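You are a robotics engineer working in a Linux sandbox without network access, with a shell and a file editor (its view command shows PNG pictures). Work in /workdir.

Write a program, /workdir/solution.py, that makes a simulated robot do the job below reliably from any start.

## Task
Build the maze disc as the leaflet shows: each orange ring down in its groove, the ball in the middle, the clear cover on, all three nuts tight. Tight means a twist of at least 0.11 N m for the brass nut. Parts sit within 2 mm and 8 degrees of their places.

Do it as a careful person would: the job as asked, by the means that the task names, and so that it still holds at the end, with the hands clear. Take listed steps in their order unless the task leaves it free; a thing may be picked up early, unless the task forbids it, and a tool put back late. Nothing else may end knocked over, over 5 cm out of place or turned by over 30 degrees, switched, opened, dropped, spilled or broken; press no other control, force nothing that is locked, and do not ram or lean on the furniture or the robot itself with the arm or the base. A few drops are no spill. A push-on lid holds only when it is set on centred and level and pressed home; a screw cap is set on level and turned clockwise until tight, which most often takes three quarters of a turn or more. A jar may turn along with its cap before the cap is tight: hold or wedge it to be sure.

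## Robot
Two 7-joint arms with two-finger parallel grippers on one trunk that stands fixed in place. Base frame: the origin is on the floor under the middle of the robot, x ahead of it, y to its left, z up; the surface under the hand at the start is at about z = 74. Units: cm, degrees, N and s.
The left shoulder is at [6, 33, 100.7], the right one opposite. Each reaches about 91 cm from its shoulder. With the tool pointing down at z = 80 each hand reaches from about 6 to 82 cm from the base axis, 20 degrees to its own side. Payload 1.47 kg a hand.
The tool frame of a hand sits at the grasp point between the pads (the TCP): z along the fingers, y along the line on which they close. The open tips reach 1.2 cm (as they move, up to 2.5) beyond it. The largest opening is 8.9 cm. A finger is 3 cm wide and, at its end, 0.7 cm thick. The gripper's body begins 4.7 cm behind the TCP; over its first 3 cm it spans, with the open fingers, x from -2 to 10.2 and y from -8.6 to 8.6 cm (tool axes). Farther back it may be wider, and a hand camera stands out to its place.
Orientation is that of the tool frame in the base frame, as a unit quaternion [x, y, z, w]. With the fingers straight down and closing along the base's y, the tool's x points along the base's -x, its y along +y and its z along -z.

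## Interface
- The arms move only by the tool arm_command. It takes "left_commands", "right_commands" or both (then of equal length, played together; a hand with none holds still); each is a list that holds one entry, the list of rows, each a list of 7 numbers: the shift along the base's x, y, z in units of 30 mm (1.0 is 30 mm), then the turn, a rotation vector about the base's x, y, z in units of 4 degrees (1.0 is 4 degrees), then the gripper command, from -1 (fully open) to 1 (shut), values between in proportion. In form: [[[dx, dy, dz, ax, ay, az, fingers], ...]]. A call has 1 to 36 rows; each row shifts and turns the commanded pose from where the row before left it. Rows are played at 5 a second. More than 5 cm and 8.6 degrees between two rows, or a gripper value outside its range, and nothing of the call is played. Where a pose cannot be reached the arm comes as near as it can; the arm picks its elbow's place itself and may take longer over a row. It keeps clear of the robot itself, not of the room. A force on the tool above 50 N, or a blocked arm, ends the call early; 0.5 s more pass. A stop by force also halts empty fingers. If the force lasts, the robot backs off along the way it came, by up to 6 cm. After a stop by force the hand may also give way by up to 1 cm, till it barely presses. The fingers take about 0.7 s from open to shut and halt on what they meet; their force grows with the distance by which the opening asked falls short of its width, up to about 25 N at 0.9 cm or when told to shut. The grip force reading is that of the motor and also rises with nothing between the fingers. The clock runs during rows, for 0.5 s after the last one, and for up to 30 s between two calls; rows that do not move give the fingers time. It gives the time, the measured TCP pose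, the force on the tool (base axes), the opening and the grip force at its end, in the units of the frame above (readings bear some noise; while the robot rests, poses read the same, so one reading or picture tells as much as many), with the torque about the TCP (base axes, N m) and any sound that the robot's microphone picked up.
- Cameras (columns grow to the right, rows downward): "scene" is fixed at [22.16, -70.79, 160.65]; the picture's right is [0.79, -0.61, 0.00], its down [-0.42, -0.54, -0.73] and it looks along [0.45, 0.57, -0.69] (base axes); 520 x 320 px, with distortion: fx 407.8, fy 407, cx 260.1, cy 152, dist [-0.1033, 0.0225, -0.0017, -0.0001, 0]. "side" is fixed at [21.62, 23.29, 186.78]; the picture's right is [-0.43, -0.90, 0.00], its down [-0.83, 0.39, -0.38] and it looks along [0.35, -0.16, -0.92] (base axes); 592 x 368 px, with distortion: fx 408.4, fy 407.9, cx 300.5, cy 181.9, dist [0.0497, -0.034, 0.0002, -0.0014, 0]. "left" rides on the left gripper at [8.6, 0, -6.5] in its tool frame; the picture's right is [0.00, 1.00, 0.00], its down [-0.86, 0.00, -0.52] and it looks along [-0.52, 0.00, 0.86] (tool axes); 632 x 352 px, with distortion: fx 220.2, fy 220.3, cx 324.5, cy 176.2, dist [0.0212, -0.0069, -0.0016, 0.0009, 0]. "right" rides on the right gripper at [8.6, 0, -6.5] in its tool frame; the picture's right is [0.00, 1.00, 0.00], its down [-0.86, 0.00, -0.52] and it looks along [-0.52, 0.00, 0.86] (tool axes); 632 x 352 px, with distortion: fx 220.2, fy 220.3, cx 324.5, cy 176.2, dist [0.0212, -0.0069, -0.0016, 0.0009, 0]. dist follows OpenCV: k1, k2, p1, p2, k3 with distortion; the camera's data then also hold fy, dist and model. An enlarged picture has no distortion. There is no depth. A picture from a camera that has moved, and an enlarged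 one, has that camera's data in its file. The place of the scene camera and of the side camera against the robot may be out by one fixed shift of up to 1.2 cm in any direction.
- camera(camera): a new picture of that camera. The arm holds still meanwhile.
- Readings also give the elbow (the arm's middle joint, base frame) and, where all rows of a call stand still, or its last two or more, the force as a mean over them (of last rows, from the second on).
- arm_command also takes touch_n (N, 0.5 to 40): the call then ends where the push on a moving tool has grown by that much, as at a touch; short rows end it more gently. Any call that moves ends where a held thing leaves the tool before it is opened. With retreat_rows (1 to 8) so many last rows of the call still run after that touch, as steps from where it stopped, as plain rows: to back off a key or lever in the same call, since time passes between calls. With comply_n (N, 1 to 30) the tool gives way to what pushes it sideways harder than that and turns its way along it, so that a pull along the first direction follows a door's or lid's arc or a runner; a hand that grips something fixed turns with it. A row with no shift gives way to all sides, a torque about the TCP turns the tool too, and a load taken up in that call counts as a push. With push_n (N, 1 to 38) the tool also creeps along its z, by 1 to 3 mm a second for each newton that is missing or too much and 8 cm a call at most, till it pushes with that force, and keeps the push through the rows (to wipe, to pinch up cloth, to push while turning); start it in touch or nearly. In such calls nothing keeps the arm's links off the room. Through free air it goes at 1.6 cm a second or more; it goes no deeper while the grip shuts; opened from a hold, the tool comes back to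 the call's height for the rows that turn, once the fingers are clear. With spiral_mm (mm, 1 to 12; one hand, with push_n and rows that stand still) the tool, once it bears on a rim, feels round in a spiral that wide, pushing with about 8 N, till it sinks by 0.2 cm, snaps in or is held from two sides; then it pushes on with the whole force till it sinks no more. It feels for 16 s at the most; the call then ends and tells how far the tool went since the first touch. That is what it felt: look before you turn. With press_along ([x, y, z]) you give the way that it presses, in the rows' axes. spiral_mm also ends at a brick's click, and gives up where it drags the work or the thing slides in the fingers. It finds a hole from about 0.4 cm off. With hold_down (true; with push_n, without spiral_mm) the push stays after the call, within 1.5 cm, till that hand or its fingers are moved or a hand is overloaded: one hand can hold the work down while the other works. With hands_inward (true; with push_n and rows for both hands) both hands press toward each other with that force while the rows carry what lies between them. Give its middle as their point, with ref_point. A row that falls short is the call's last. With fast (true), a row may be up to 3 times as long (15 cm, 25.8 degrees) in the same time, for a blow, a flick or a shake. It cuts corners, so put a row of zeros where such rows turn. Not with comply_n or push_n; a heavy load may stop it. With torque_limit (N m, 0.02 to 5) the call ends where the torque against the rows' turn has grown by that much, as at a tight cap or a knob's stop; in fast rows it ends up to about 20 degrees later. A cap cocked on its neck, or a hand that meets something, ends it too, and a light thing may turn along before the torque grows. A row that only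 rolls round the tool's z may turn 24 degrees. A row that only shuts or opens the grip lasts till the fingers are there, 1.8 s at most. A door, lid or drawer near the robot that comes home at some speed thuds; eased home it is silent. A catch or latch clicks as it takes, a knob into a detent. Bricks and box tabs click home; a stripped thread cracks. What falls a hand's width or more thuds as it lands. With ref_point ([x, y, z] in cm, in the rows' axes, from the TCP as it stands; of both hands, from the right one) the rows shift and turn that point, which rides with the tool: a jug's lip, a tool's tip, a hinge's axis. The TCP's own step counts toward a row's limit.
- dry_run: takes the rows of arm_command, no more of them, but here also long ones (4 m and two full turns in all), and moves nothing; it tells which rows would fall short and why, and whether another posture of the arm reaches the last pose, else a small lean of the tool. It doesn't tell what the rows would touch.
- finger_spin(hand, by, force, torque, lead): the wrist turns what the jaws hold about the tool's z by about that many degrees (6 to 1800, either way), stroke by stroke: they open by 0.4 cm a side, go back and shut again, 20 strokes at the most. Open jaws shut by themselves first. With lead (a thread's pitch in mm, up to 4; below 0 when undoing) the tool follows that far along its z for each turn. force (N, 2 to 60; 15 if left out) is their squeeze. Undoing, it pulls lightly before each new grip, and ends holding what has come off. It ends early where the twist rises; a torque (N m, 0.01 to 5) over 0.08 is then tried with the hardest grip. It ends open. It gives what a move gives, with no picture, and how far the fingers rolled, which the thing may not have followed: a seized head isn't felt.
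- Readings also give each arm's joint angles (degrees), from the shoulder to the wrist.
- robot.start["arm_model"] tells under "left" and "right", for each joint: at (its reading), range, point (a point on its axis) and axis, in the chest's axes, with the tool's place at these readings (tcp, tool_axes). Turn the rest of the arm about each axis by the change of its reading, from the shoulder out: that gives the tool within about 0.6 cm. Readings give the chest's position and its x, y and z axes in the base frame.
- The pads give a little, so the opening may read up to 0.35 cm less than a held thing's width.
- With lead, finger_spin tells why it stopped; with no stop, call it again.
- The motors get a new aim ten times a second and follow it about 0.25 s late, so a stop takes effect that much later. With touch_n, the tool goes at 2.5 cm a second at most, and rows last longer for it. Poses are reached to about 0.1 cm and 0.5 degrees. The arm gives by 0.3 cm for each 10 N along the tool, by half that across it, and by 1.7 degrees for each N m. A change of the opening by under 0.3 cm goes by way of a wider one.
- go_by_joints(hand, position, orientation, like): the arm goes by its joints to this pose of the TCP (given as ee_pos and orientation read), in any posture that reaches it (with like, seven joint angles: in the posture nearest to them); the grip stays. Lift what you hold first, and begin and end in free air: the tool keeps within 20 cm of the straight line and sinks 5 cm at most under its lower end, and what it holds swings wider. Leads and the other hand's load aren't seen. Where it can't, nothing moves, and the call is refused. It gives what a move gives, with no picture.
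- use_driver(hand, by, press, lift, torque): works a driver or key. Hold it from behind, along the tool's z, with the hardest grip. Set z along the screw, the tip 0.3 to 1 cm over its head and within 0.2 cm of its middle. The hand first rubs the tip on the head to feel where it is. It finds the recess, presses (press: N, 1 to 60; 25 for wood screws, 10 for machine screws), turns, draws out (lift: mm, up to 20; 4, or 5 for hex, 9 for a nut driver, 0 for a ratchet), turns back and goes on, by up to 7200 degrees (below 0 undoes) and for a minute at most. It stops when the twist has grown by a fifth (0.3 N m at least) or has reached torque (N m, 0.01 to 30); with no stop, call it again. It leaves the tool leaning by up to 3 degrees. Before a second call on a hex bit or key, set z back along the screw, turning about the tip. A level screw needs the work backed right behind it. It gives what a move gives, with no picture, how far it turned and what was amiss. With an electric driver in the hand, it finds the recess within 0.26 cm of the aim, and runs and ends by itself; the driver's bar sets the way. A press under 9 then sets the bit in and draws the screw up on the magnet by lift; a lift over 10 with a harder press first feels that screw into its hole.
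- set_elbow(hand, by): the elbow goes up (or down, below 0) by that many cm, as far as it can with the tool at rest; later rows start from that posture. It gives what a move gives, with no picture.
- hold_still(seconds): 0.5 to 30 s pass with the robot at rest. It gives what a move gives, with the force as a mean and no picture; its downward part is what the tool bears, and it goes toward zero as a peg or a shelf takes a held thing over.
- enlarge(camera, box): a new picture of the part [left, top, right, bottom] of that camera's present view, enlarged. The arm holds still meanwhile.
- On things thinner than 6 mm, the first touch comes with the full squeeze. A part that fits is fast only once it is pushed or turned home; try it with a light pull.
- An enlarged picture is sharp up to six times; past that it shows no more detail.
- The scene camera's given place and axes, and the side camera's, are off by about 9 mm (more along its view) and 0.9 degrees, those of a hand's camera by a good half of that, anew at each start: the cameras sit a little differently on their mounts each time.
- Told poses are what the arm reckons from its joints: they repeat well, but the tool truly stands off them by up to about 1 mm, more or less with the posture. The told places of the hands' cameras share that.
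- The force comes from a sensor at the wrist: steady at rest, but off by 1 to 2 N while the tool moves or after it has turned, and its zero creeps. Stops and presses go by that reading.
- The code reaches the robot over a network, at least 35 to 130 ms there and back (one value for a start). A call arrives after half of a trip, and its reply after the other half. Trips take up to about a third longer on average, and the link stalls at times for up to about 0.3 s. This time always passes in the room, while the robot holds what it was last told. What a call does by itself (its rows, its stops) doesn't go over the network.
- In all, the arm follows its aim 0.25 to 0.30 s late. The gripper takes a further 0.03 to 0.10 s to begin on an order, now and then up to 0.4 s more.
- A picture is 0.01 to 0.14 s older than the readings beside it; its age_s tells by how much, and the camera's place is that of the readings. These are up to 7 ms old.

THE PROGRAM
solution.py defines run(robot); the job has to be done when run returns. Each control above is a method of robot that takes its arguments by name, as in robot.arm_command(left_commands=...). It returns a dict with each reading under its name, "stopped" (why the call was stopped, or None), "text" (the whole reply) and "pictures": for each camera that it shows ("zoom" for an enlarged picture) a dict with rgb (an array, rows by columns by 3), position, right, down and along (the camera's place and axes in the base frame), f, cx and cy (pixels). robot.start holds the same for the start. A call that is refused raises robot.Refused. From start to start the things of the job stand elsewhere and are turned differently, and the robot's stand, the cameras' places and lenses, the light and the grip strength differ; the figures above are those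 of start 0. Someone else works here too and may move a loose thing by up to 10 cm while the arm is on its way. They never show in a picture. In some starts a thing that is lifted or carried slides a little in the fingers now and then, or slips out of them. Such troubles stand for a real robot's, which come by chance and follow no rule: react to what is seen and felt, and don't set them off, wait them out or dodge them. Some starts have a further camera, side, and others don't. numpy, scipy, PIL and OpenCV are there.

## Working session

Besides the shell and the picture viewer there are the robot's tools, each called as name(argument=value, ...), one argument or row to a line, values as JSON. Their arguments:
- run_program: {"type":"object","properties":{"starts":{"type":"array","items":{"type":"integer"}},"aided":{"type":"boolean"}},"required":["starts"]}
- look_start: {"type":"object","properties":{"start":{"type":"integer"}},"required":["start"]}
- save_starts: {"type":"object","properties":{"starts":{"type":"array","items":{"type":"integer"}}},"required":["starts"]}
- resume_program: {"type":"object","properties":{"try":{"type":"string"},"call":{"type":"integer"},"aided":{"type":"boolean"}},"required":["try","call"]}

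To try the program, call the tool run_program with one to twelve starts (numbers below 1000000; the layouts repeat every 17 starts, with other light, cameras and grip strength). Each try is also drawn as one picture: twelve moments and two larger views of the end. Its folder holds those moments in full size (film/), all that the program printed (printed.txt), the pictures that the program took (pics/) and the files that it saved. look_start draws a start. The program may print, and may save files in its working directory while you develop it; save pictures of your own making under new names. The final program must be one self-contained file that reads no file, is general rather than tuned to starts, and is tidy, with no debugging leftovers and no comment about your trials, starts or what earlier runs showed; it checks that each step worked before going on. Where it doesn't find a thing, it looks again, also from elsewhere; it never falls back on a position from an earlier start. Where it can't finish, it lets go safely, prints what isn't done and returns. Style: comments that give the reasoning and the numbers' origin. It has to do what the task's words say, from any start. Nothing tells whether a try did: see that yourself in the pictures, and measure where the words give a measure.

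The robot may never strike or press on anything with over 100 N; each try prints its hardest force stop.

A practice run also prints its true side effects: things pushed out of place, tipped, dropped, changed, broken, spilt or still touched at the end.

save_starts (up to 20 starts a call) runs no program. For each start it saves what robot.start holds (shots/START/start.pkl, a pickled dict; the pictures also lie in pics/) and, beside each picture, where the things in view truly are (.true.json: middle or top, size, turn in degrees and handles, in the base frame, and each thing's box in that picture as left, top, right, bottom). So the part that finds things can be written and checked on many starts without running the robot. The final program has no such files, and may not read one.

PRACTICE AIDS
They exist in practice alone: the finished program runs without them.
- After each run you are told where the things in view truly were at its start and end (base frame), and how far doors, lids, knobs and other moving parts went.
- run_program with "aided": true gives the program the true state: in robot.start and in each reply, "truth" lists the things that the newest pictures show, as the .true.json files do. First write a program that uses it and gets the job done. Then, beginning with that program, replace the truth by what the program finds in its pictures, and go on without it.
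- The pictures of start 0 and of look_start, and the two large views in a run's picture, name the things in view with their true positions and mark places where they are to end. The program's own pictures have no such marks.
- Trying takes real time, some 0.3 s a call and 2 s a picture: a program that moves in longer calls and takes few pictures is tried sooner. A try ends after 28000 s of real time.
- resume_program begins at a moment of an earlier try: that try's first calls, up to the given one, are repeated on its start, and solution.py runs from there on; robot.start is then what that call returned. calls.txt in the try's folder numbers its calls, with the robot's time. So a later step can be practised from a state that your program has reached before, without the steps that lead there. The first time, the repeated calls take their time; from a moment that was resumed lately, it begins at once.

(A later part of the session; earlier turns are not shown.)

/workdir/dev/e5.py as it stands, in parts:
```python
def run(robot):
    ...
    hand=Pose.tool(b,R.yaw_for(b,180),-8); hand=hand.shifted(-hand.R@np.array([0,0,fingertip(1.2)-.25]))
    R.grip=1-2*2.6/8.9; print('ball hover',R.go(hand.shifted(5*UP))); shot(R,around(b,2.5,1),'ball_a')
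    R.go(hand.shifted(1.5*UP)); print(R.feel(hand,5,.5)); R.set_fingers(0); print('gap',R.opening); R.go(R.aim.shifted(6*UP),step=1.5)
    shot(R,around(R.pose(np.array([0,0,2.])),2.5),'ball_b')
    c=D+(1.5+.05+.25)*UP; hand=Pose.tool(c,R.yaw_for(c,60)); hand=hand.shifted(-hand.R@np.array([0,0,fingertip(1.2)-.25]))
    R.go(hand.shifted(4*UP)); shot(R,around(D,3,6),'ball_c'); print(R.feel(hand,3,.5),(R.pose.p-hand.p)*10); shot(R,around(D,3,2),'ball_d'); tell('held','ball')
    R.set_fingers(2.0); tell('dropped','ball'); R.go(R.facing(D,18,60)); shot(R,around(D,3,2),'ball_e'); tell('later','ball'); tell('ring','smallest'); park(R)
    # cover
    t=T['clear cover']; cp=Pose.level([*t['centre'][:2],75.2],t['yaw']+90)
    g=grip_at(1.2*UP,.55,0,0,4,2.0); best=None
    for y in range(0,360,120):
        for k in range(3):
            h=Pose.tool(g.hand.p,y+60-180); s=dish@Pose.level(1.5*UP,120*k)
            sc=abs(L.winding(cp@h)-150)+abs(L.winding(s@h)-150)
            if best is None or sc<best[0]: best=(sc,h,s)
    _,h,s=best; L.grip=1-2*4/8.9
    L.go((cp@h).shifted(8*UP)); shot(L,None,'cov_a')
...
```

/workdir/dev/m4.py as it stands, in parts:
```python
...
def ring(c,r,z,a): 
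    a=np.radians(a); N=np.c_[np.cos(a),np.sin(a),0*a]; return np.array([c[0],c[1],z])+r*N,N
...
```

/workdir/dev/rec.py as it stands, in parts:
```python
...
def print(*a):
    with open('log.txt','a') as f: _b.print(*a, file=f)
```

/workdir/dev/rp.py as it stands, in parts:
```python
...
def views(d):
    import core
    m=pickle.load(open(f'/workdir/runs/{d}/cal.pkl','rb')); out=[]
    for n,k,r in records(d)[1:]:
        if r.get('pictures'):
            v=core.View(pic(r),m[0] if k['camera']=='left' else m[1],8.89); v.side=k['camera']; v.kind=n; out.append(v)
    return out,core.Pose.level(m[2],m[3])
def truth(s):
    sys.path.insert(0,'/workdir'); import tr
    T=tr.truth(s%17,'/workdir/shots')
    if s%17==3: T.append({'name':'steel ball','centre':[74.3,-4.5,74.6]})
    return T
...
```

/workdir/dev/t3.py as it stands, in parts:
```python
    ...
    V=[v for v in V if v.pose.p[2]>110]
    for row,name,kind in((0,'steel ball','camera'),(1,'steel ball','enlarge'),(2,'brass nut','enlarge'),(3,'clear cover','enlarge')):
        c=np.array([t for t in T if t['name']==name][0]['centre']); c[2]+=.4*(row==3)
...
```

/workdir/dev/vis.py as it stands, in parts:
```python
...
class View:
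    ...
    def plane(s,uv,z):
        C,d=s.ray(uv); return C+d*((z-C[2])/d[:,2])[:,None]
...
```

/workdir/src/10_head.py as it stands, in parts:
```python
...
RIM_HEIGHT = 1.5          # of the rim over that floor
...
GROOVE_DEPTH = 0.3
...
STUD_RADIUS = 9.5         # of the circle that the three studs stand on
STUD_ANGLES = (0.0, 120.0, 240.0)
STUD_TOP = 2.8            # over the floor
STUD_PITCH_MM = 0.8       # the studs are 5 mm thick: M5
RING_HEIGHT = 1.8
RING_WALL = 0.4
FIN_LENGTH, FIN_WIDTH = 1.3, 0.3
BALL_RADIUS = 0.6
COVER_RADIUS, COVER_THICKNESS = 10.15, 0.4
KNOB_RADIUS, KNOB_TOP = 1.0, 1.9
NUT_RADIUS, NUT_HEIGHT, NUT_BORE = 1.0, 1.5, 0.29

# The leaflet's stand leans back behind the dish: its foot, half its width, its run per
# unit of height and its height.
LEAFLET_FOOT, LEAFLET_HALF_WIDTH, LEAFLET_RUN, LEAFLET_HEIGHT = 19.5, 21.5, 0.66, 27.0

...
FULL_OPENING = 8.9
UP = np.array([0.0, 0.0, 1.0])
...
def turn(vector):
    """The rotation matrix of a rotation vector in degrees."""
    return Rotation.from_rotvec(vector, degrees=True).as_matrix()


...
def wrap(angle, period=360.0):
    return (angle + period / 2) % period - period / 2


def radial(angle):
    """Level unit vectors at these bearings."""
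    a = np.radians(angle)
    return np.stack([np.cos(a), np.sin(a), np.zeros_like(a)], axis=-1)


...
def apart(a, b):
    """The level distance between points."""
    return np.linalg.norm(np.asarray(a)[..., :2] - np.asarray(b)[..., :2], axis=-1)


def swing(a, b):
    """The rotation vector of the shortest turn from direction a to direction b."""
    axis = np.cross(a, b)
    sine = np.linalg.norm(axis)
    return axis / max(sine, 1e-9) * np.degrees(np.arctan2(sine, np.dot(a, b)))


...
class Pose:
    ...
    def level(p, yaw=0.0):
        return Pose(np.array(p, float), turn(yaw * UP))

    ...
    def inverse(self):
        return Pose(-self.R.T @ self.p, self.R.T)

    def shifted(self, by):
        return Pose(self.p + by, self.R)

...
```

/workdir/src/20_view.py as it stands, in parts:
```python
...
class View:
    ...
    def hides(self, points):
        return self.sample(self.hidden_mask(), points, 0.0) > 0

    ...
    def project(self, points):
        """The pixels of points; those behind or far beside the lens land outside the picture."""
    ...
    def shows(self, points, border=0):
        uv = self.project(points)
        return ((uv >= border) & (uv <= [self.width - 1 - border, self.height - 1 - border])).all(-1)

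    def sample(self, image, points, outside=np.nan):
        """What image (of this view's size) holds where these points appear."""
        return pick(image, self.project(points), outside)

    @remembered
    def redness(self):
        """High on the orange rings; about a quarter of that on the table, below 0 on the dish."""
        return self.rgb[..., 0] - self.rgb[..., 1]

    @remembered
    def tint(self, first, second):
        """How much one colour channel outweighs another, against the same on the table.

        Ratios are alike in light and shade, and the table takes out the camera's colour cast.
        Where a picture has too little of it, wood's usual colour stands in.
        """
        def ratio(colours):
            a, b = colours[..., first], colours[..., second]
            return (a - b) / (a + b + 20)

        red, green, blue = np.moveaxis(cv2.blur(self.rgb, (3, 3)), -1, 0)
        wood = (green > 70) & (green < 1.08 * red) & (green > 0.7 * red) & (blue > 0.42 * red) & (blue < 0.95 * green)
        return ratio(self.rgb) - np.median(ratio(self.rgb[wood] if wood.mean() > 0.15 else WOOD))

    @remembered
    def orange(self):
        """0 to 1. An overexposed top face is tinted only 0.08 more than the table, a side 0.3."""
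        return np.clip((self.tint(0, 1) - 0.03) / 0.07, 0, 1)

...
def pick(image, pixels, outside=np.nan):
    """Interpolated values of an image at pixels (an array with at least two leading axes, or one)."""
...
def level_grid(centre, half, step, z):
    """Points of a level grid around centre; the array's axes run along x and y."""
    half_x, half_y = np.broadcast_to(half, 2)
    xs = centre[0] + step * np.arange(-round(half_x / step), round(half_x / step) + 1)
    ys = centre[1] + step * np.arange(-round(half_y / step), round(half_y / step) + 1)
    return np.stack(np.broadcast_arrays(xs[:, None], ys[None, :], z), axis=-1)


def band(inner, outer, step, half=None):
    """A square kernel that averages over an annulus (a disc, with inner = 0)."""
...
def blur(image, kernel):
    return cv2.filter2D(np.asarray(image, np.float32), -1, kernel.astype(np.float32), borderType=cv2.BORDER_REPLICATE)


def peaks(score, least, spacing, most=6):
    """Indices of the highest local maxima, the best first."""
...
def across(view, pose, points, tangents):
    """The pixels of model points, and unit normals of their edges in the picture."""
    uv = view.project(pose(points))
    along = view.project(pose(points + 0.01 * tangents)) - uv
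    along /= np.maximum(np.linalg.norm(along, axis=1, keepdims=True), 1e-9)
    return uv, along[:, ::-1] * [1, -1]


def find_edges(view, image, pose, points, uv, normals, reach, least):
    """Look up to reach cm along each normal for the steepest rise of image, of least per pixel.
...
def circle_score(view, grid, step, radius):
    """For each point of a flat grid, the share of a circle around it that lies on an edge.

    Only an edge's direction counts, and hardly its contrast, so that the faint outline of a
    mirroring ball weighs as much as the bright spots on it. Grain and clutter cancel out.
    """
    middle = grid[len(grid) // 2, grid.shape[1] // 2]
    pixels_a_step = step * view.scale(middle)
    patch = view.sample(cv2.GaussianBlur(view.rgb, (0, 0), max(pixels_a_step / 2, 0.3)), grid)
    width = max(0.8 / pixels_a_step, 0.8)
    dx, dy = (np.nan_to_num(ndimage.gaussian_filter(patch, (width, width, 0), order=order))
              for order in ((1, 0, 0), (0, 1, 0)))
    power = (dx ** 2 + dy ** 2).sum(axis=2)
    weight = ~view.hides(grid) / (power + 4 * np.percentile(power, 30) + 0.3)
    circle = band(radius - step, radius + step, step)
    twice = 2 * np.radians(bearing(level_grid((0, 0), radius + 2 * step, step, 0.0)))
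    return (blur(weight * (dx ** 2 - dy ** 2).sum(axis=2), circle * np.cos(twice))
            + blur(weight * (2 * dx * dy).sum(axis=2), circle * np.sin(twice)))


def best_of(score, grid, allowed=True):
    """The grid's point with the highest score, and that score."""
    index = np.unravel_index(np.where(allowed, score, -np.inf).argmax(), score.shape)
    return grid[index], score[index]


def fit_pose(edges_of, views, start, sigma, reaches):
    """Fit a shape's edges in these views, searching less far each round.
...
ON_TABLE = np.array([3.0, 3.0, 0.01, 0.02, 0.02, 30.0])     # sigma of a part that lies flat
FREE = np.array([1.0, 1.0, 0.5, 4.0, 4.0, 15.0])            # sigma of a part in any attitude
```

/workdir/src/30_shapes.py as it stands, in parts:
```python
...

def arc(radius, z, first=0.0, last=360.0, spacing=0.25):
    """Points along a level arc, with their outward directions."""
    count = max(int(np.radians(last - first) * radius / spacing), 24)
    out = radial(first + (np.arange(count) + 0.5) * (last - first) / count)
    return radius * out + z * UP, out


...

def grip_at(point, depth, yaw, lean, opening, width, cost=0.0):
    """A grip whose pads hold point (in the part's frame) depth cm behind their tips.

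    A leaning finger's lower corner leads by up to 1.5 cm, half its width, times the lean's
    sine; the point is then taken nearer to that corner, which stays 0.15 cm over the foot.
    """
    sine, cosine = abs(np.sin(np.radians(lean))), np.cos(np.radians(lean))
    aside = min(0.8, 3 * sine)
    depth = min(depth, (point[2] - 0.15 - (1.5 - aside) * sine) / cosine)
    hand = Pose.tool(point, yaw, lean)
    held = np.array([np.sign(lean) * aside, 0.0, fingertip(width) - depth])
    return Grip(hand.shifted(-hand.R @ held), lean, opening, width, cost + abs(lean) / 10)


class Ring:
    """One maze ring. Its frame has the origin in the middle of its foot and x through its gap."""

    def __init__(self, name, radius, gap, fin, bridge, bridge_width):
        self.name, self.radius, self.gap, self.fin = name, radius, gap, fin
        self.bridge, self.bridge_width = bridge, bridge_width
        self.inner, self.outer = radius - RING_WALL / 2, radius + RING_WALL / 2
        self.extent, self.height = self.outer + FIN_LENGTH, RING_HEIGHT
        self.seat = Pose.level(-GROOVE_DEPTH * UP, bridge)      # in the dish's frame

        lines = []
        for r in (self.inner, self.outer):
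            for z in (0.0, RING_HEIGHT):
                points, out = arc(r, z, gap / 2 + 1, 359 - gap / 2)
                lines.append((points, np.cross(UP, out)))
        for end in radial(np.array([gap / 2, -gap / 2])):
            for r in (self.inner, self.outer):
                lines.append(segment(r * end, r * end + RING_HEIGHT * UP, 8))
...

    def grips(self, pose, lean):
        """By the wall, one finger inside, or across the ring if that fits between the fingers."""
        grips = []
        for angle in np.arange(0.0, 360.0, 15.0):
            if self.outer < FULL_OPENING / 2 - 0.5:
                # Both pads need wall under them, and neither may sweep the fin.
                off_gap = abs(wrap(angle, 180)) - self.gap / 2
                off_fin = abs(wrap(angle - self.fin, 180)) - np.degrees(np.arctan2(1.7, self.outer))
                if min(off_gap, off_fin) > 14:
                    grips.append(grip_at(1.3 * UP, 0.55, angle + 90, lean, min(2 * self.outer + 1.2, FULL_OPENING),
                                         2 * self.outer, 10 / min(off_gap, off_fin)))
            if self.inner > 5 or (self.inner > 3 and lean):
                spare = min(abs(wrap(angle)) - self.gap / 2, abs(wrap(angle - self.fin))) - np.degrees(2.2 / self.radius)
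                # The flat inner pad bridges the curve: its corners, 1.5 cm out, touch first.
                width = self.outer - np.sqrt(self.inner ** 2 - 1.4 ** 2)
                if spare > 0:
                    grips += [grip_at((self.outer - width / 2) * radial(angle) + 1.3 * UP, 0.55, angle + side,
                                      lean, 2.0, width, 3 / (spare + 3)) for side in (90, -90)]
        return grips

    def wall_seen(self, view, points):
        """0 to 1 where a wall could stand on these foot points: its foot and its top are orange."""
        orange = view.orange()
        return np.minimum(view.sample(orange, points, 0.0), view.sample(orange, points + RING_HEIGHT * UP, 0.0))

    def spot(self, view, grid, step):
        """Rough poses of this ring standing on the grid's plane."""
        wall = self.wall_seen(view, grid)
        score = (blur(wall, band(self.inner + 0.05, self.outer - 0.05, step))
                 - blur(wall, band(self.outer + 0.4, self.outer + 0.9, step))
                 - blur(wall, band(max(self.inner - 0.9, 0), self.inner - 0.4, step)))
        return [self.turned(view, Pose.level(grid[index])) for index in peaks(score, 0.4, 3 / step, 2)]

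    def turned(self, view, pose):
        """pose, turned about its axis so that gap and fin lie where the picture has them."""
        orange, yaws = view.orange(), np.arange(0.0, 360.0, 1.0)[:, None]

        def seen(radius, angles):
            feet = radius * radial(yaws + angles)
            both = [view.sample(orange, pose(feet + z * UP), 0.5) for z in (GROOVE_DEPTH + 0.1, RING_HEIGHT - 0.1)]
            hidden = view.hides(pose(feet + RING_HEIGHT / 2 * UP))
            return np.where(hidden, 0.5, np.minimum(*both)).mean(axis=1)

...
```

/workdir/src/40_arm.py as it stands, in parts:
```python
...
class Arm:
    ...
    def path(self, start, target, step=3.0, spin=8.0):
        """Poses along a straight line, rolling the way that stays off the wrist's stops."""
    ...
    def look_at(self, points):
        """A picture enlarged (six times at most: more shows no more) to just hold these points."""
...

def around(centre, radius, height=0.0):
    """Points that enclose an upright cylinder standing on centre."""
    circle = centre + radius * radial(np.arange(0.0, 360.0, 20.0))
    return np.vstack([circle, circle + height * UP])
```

```bash
cd /workdir; python3 - <<'E'
s=open('src/20_view.py').read()
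s=s.replace("level_grid((0, 0), radius + 2 * step, step, 0.0)","level_grid((0, 0), len(circle) // 2, 1, 0.0)")
s=s.replace('''    @remembered
    def brightness(self):
        return self.rgb.mean(axis=2)
''','''    @remembered
    def brightness(self):
        return self.rgb.mean(axis=2)

    @remembered
    def roughness(self):
        """The relative change of colour from pixel to pixel, less that of the grain."""
        slope = np.sqrt(sum((ndimage.gaussian_filter(np.log(self.rgb + 20), (0.8, 0.8, 0), order=order) ** 2).sum(axis=2)
                            for order in ((1, 0, 0), (0, 1, 0))))
        return np.maximum(slope - 3 * np.percentile(slope, 25), 0)

    @remembered
    def bare(self):
        """1 where the table shows, lit or shaded: wood's own tints stay within 0.04."""
        like_wood = (abs(cv2.blur(self.tint(0, 1), (3, 3))) < 0.04) & (abs(cv2.blur(self.tint(1, 2), (3, 3))) < 0.06)
        return (like_wood & (self.roughness() < 0.03)).astype(np.float32)
''')
open('src/20_view.py','w').write(s)
s=open('src/10_head.py').read()
s=s.replace('''STUD_TOP = 2.8            # over the floor
''','''STUD_TOP = 2.8            # over the floor
STUD_TIP = 0.15           # the radius of its flat end, inside the chamfer
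''').replace('''BALL_RADIUS = 0.6
COVER_RADIUS, COVER_THICKNESS = 10.15, 0.4
KNOB_RADIUS, KNOB_TOP = 1.0, 1.9
NUT_RADIUS, NUT_HEIGHT, NUT_BORE = 1.0, 1.5, 0.29
''','''BALL_RADIUS = 0.6
POCKET_DEPTH = 0.2        # of the flat place for the ball, under the floor
COVER_RADII, COVER_THICKNESS = (9.85, 10.14), 0.4       # the radii of its opaque edge
HOLE_RADIUS = 0.325
KNOB_RADIUS, KNOB_TOP = 1.1, 1.9
NUT_RADIUS, NUT_HEIGHT = 1.0, 1.5
NUT_FACE, NUT_BORE = 0.92, 0.29                         # radii on its flat top
''')
open('src/10_head.py','w').write(s)
s=open('src/30_shapes.py').read()
s=s.replace('''def grip_at(point, depth, yaw, lean, opening, width, cost=0.0):''','''def grip_at(point, depth, yaw, lean, opening, width, cost=0.0, ground=0.0):''')
s=s.replace("which stays 0.15 cm over the foot.","which stays 0.15 cm over ground.").replace("(point[2] - 0.15 -","(point[2] - ground - 0.15 -")
s=s.replace('''class Ring:
    """One maze ring. Its frame has the origin in the middle of its foot and x through its gap."""

    def __init__(self, name, radius, gap, fin, bridge, bridge_width):
''','''class Part:
    """A loose part. Its frame has the origin in the middle of its foot.

    Each kind tells its name, its extent (a radius), its height, its seats in the dish's frame,
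    its solids (upright tubes: x, y, inner and outer radius, top) and its grips.
    """
    pose = None           # where it was last seen
    missing = True        # nobody has seen it there since it was found gone
    fitted = False
    hover = 5.0           # how far over its grip the hand takes its last look

    def outline(self, pose, margin):
        return around(pose.p, self.extent + margin, self.height)


class Ring(Part):
    """One maze ring; its x runs through its gap."""

    def __init__(self, name, radius, gap, fin, bridge, bridge_width):
''')
s=s.replace('''        self.seat = Pose.level(-GROOVE_DEPTH * UP, bridge)      # in the dish's frame
''','''        self.seats = [Pose.level(-GROOVE_DEPTH * UP, bridge)]
        self.solids = [(0, 0, self.inner, self.outer, RING_HEIGHT)] + [
            (*r * radial(fin)[:2], 0, 0.2, RING_HEIGHT) for r in self.outer + np.array([0.3, 0.7, 1.1])]
''')
a=s.index("    def grips(self, pose, lean):"); b=s.index("    def wall_seen")
s=s[:a]+'''    def grips(self, lean):
        """By the wall, one finger inside, or across the ring if that fits between the fingers."""
        grips = []
        for angle in np.arange(0.0, 360.0, 10.0):
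            if self.outer < FULL_OPENING / 2 - 0.5:
                # Both pads need wall under them, and neither may sweep the fin.
                off_gap = abs(wrap(angle, 180)) - self.gap / 2
                off_fin = abs(wrap(angle - self.fin, 180)) - np.degrees(np.arctan2(1.7, self.outer))
                # The fingers thicken behind their tips: 0.8 cm deep they just fit inside the next ring.
                if min(off_gap, off_fin) > 14:
                    grips.append(grip_at(1.4 * UP, 0.4, angle + 90, lean, min(2 * self.outer + 1.2, FULL_OPENING),
                                         2 * self.outer, 10 / min(off_gap, off_fin)))
            if self.inner > 5:
                spare = min(abs(wrap(angle)) - self.gap / 2, abs(wrap(angle - self.fin))) - np.degrees(2.2 / self.radius)
                # The flat inner pad bridges the curve: its corners, 1.5 cm out, touch first.
                width = self.outer - np.sqrt(self.inner ** 2 - 1.4 ** 2)
                if spare > 0:
                    grips += [grip_at((self.outer - width / 2) * radial(angle) + 1.3 * UP, 0.55, angle + side,
                                      lean, 1.7, width, 3 / (spare + 3)) for side in (90, -90)]
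        return grips

'''+s[b:]
s=s.replace('''    def spot(self, view, grid, step):
        """Rough poses of this ring standing on the grid's plane."""
        wall = self.wall_seen(view, grid)
        score = (blur(wall, band(self.inner + 0.05, self.outer - 0.05, step))
                 - blur(wall, band(self.outer + 0.4, self.outer + 0.9, step))
                 - blur(wall, band(max(self.inner - 0.9, 0), self.inner - 0.4, step)))
        return [self.turned(view, Pose.level(grid[index])) for index in peaks(score, 0.4, 3 / step, 2)]
''','''    def spot(self, view, grid, step):
        """Rough poses of this ring standing on the grid's plane."""
        wall = self.wall_seen(view, grid)
        score = (blur(wall, band(self.inner + 0.05, self.outer - 0.05, step))
                 - blur(wall, band(self.outer + 0.4, self.outer + 0.9, step))
                 - blur(wall, band(max(self.inner - 0.9, 0), self.inner - 0.4, step)))
        return [self.turned(view, Pose.level(grid[index])) for index in peaks(score, 0.35, 3 / step, 2)]

    def measure(self, view, near):
        """Its pose within about 2 cm of near, flat or else tilted, or None."""
        starts = self.spot(view, level_grid(near.p, self.outer + 3, 0.1, near.p[2]), 0.1)[:1]
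        for start, sigma in [(start, ON_TABLE) for start in starts] + [(start, FREE) for start in starts + [near]]:
            pose, share = fit_pose(self.edges, [view], start, sigma, (0.5, 0.25, 0.12, 0.08))
            if share > 0.7:
                return pose
        return None
''')
s=s.replace('''def arc(radius,''','''def around(centre, radius, height=0.0):
    """Points that enclose an upright cylinder standing on centre."""
    circle = centre + radius * radial(np.arange(0.0, 360.0, 20.0))
    return np.vstack([circle, circle + height * UP])


def arc(radius,''')
open('src/30_shapes.py','w').write(s)
s=open('src/40_arm.py').read(); s=s[:s.index("def around(")]; open('src/40_arm.py','w').write(s)
E
cat > src/35_parts.py <<'E'
def specks(view, grid, step):
    """Places where something small lies on the bare table: a nut, the ball or neither."""
    rough = view.sample(view.roughness(), grid + BALL_RADIUS * UP, 0.0)
    bare = view.sample(view.bare(), grid, 0.0)
    score = blur(rough, band(0, 0.9, step)) - 2 * blur(np.minimum(rough, 0.03), band(1.9, 2.6, step))
    score[(blur(bare, band(1.9, 2.6, step)) < 0.45) | view.hides(grid)] = 0
    return [Pose.level(grid[index]) for index in peaks(score, 0.006, 4 / step, 12)]


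class Ball(Part):
    name, extent, height = "ball", BALL_RADIUS, 2 * BALL_RADIUS
    seats = [Pose.level(-POCKET_DEPTH * UP, yaw) for yaw in range(0, 360, 30)]
    solids = [(0, 0, 0, BALL_RADIUS, height)]

    def grips(self, lean):
        return [grip_at(BALL_RADIUS * UP, 0.35, yaw, lean, 2.6, 2 * BALL_RADIUS) for yaw in range(0, 360, 15)]

    def sight(self, view, near, within):
        """The direction from the lens to the ball, if its outline is within that many cm of near."""
        middle, step = near.p + BALL_RADIUS * UP, 0.03
        facing = Pose(middle, turn(swing(UP, (view.pose.p - middle) / np.linalg.norm(view.pose.p - middle))))
        flat = level_grid((0, 0), within + 1, step, 0.0)
        point, share = best_of(circle_score(view, facing(flat), step, BALL_RADIUS), facing(flat),
                               apart(flat, (0, 0)) < within)
        return point - view.pose.p, share

    def measure(self, view, near):
        ray, share = self.sight(view, near, 1.5)
        middle = view.pose.p + ray * (near.p[2] + BALL_RADIUS - view.pose.p[2]) / ray[2]
        return Pose.level(middle - BALL_RADIUS * UP) if share > 0.5 else None


class Nut(Part):
    name, extent, height = "nut", NUT_RADIUS, NUT_HEIGHT
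    seats = []            # those of the stud that it is meant for
    solids = [(0, 0, 0, NUT_RADIUS, NUT_HEIGHT)]

    def grips(self, lean):
        return [grip_at(1.0 * UP, 0.5, yaw, lean, 3.2, 2 * NUT_RADIUS) for yaw in range(0, 360, 15)]

    def edges(self, view, pose, reach):
        """The bore and the rim of the flat top, which may be lighter or darker than what is behind."""
        points, out = (np.vstack(part) for part in zip(arc(NUT_BORE, NUT_HEIGHT), arc(NUT_FACE, NUT_HEIGHT, spacing=0.1)))
        uv, normals = across(view, pose, points, np.cross(UP, out))
        return find_edges(view, view.rgb, pose, points, uv, normals, reach, least=4.0)

    def sight(self, view, near, within):
        """near, shifted in the plane of its top to where face and bore match best, and how well."""
        step = 0.025
        flat = level_grid((0, 0), within + 1.2, step, 0.0)
        grid = near(flat + NUT_HEIGHT * UP)
        score = np.minimum(circle_score(view, grid, step, NUT_BORE), circle_score(view, grid, step, NUT_FACE) + 0.2)
        shift, share = best_of(score, flat, apart(flat, (0, 0)) < within)
        return near.shifted(near.R @ shift), share

    def measure(self, view, near):
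        pose, share = self.sight(view, Pose.level(near.p), 1.5)
        return fit_pose(self.edges, [view], pose, ON_TABLE * [1, 1, 1, 1, 1, 0.001], (0.06,))[0] if share > 0.55 else None


class Cover(Part):
    """The clear cover; its x runs through one of its holes."""
    name, extent, height, hover = "cover", COVER_RADII[1], KNOB_TOP, 8.0
    seats = [Pose.level(RIM_HEIGHT * UP, angle) for angle in STUD_ANGLES]
    solids = [(0, 0, 0, extent, COVER_THICKNESS), (0, 0, 0, KNOB_RADIUS, KNOB_TOP)]

    def grips(self, lean):
        """By the knob, with the camera midway between two holes: it then sees all three."""
        return [grip_at(1.2 * UP, 0.55, yaw, lean, 4.2, 2 * KNOB_RADIUS, ground=COVER_THICKNESS) for yaw in STUD_ANGLES]

    def edges(self, view, pose, reach):
        """Both sides of the opaque edge, which is bluer than the table and than the clear middle."""
        eye = pose.inverse()(view.pose.p)
        inner, outer = (arc(radius, COVER_THICKNESS, spacing=0.4) for radius in COVER_RADII)
        # Where the camera is beyond the edge, its outline is the lower corner.
        outer[0][outer[1] @ eye > COVER_RADII[1], 2] = 0.0
        points, bluer = np.vstack([inner[0], outer[0]]), np.vstack([inner[1], -outer[1]])
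        uv, normals = across(view, pose, points, np.cross(UP, bluer))
        normals *= np.sign(((view.project(pose(points + 0.01 * bluer)) - uv) * normals).sum(axis=1))[:, None]
        return find_edges(view, 300 * view.tint(2, 0), pose, points, uv, normals, reach, least=2.0)

    def knob_score(self, view, grid, step):
        """How much darker than its surroundings a disc of the knob's size is, 0 to 1."""
        light = view.sample(view.brightness(), grid, 255.0)
        return 1 - blur(light, band(0, 0.9, step)) / (blur(light, band(2.2, 3.0, step)) + 1)

    def spot(self, view, grid, step):
        """A disc that hazes the table blue, around a dark knob. It lies about 1 cm up, on its rest."""
        haze = np.clip(view.sample(view.tint(2, 0), grid + UP, 0.0), 0, 0.05) * ~view.hides(grid + UP) / 0.05
        disc = blur(haze, band(2.5, 9.5, step)) - blur(haze, band(11, 13, step))
        knob = self.knob_score(view, grid + 2 * UP, step) * (disc > 0.3) * ~view.hides(grid + 2 * UP)
        return [Pose.level(grid[index] + UP) for index in peaks(knob * disc, 0.1, 8 / step, 2)]

    def measure(self, view, near):
        """Its pose but for the turn, which the faint holes alone give."""
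        grid = level_grid(near.p, 5.5, 0.1, near.p[2] + 1.1)
        knob, darkness = best_of(self.knob_score(view, grid, 0.1), grid, (apart(grid, near.p) < 2.5) & ~view.hides(grid))
        start = Pose(knob - 1.1 * UP, near.R)
        pose, share = fit_pose(self.edges, [view], start, np.array([1, 1, 1, 6, 6, 0.01]), (1.2, 0.8, 0.4, 0.2, 0.1))
        return pose if darkness > 0.2 and share > 0.5 else None

    def hole_scores(self, view, pose, angles):
        """How well a hole's upper and lower edge match at each of these angles, 0 to 1."""
        step, middle = 0.03, (angles[0] + angles[-1]) / 2
        stretch = pose @ Pose.level(STUD_RADIUS * radial(middle), middle)
        places = stretch.inverse()(pose(STUD_RADIUS * radial(angles)))[:, :2]
        half = np.round((abs(places).max(axis=0) + 0.7) / step)
        score = sum(circle_score(view, stretch(level_grid((0, 0), half * step, step, z)), step, HOLE_RADIUS)
                    for z in (0.0, COVER_THICKNESS)) / 2
        # The pose may be off by a millimetre toward the middle or away from it.
        score = ndimage.maximum_filter1d(score, 9, axis=0)
        return pick(score, (places / step + half)[:, ::-1])

    def turned(self, arm, pose, stretches):
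        """pose, turned to where the holes are, or None. Each stretch of angles gets a picture."""
        turns = np.arange(-60.0, 60.0, 0.1)
        total = np.zeros(len(turns))
        for first, last in stretches:
            angles = np.arange(first, last, 0.1)
            places = pose(STUD_RADIUS * radial(angles))
            view = arm.look_at(np.vstack([around(place, 0.9) for place in places[::20]]))
            total[np.round((angles + 60) * 10).astype(int) % len(turns)] += np.maximum(self.hole_scores(view, pose, angles) - 0.15, 0)
        self.debug = np.sort(total)[-1], total[abs(wrap(turns - turns[total.argmax()], 120)) > 3].max()
        return pose @ Pose.level((0, 0, 0), turns[total.argmax()]) if total.max() > 0.4 else None


def stud_score(view, place):
    """Where a stud's flat end shows within 3 mm of place, and how well."""
    grid = level_grid(place, 0.6, 0.015, place[2])
    return best_of(circle_score(view, grid, 0.015, STUD_TIP), grid, apart(grid, place) < 0.3)


E
./mk.sh dev/e6.py; cat > /tmp/q.py <<'E'
import sys; sys.path.insert(0,'/workdir/dev')
from rp import *; from core import *
import time
for d in sorted(glob.glob('runs/00[56]_*')):
    d=d[5:]; s=int(d.split('start')[1]); V,dish=views(d); T=truth(s); out={}; false=[]; t0=time.time()
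    raw=[v for v in V if v.kind=='camera']
    for v in raw:
        c=v.pose.p+[22,0,0]; g=level_grid(c,(28,30),.15,74.)
        for p in specks(v,g,.15):
            if not(30<p.p[0]<92 and -53<p.p[1]-dish.p[1]<55) or (p.p[0]>79 and abs(p.p[1]-dish.p[1])<22) or apart(p.p,dish.p)<11.5: continue
            t=min(T,key=lambda t:apart(t['centre'],p.p)); dd=apart(t['centre'],p.p)
            if dd<1.2 and t['name'] in('brass nut','steel ball'): out.setdefault((t['name'][6:],*np.round(t['centre'][:2])),[]).append(round(dd,1))
            else: false.append(t['name'][:9])
        for p in Cover().spot(v,level_grid(c,(28,34),.2,74.),.2):
            t=[t for t in T if t['name']=='clear cover'][0]; q=Cover().measure(v,p)
            out.setdefault('cover',[]).append((round(apart(t['centre'],p.p),1),None if q is None else (round(apart(t['centre'],q.p),1),round(q.p[2],1),round(q.tilt))))
    print(s,len([k for k in out if k[0]=='nut']),[len(v) for k,v in out.items() if k[0]=='ball'],str(out.get('cover')).replace('np.float64',''),len(false),sorted(set(false)),'%.1f'%(time.time()-t0))
E
python3 /tmp/q.py
```

```text
0 3 [] [((0.5), ((0.2), (75.5), 0)), ((0.3), ((0.2), (75.8), 1)), ((0.3), ((0.2), (75.7), 0)), ((51.3), None)] 30 ['clear cov', 'cover res', 'large maz', 'largest m', 'small maz', 'smallest ', 'steel bal'] 1.4
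2 3 [] [((0.5), ((0.3), (75.6), 0)), ((0.4), ((0.3), (75.7), 1)), ((0.4), ((0.3), (75.6), 0)), ((26.2), None), ((88.0), None)] 27 ['ball hold', 'brass nut', 'clear cov', 'lamp modu', 'large maz', 'largest m', 'small maz', 'smallest '] 1.4
1 1 [] [((0.4), None), ((0.1), None), ((0.2), None), ((49.5), None), ((47.0), None)] 31 ['brass nut', 'clear cov', 'cover res', 'large maz', 'largest m', 'small maz', 'smallest ', 'steel bal'] 1.1
11 2 [] [((0.7), ((0.3), (75.4), 6)), ((0.4), None), ((0.4), None), ((47.4), None), ((52.8), None), ((23.5), None)] 37 ['ball hold', 'brass nut', 'clear cov', 'lamp modu', 'large maz', 'largest m', 'small maz', 'smallest ', 'steel bal'] 1.3
13 3 [] [((0.6), ((0.2), (75.7), 1)), ((0.3), ((0.2), (75.7), 0)), ((0.5), ((0.2), (75.4), 1)), ((48.4), None), ((82.0), None), ((18.4), None), ((31.9), None)] 30 ['ball hold', 'brass nut', 'clear cov', 'cover res', 'large maz', 'largest m', 'small maz', 'smallest ', 'steel bal'] 1.7
14 3 [1] [((0.9), ((0.7), (75.3), 5)), ((0.7), ((0.4), (75.3), 4)), ((0.5), None), ((43.4), None), ((24.3), None)] 35 ['ball hold', 'brass nut', 'clear cov', 'cover res', 'large maz', 'largest m', 'small maz', 'smallest '] 1.2
15 3 [] [((0.5), ((0.3), (75.6), 7)), ((0.2), None), ((0.3), ((0.1), (75.6), 7)), ((49.9), None)] 27 ['brass nut', 'clear cov', 'large maz', 'largest m', 'small maz', 'smallest ', 'steel bal'] 1.2
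16 2 [] [((0.6), None), ((0.1), None), ((0.2), None), ((47.3), None)] 34 ['ball hold', 'brass nut', 'clear cov', 'cover res', 'large maz', 'largest m', 'small maz', 'smallest '] 1.2
3 2 [] [((0.3), None)] 41 ['brass nut', 'clear cov', 'cover res', 'large maz', 'largest m', 'maze dish', 'small maz', 'smallest ', 'steel bal'] 0.9
4 3 [1] [((0.6), ((0.2), (75.4), 6)), ((0.3), ((0.1), (75.5), 6)), ((0.4), ((0.2), (75.4), 6)), ((55.6), None)] 27 ['ball hold', 'brass nut', 'clear cov', 'large maz', 'largest m', 'small maz', 'smallest '] 1.2
5 3 [] [((0.7), ((0.2), (75.3), 5)), ((0.5), None), ((39.7), None), ((0.5), ((0.1), (75.2), 5)), ((53.5), None)] 28 ['ball hold', 'brass nut', 'clear cov', 'cover res', 'large maz', 'largest m', 'small maz', 'smallest '] 1.2
6 3 [] [((0.6), ((0.1), (75.1), 6)), ((0.5), None), ((0.5), ((0.2), (75.0), 6)), ((52.7), None)] 29 ['ball hold', 'brass nut', 'clear cov', 'large maz', 'largest m', 'small maz', 'smallest ', 'steel bal'] 1.3
7 2 [2] [((0.7), ((0.5), (75.3), 7)), ((0.5), ((0.3), (75.6), 7)), ((38.3), None), ((0.2), ((0.1), (75.6), 7)), ((49.9), None)] 29 ['ball hold', 'brass nut', 'clear cov', 'cover res', 'large maz', 'largest m', 'small maz', 'smallest '] 1.3
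9 3 [] [((0.4), ((0.2), (75.6), 0)), ((0.2), ((0.1), (75.7), 1)), ((0.3), ((0.2), (75.5), 1)), ((56.4), None), ((84.4), None)] 34 ['brass nut', 'clear cov', 'cover res', 'large maz', 'largest m', 'small maz', 'smallest ', 'steel bal'] 1.2
```

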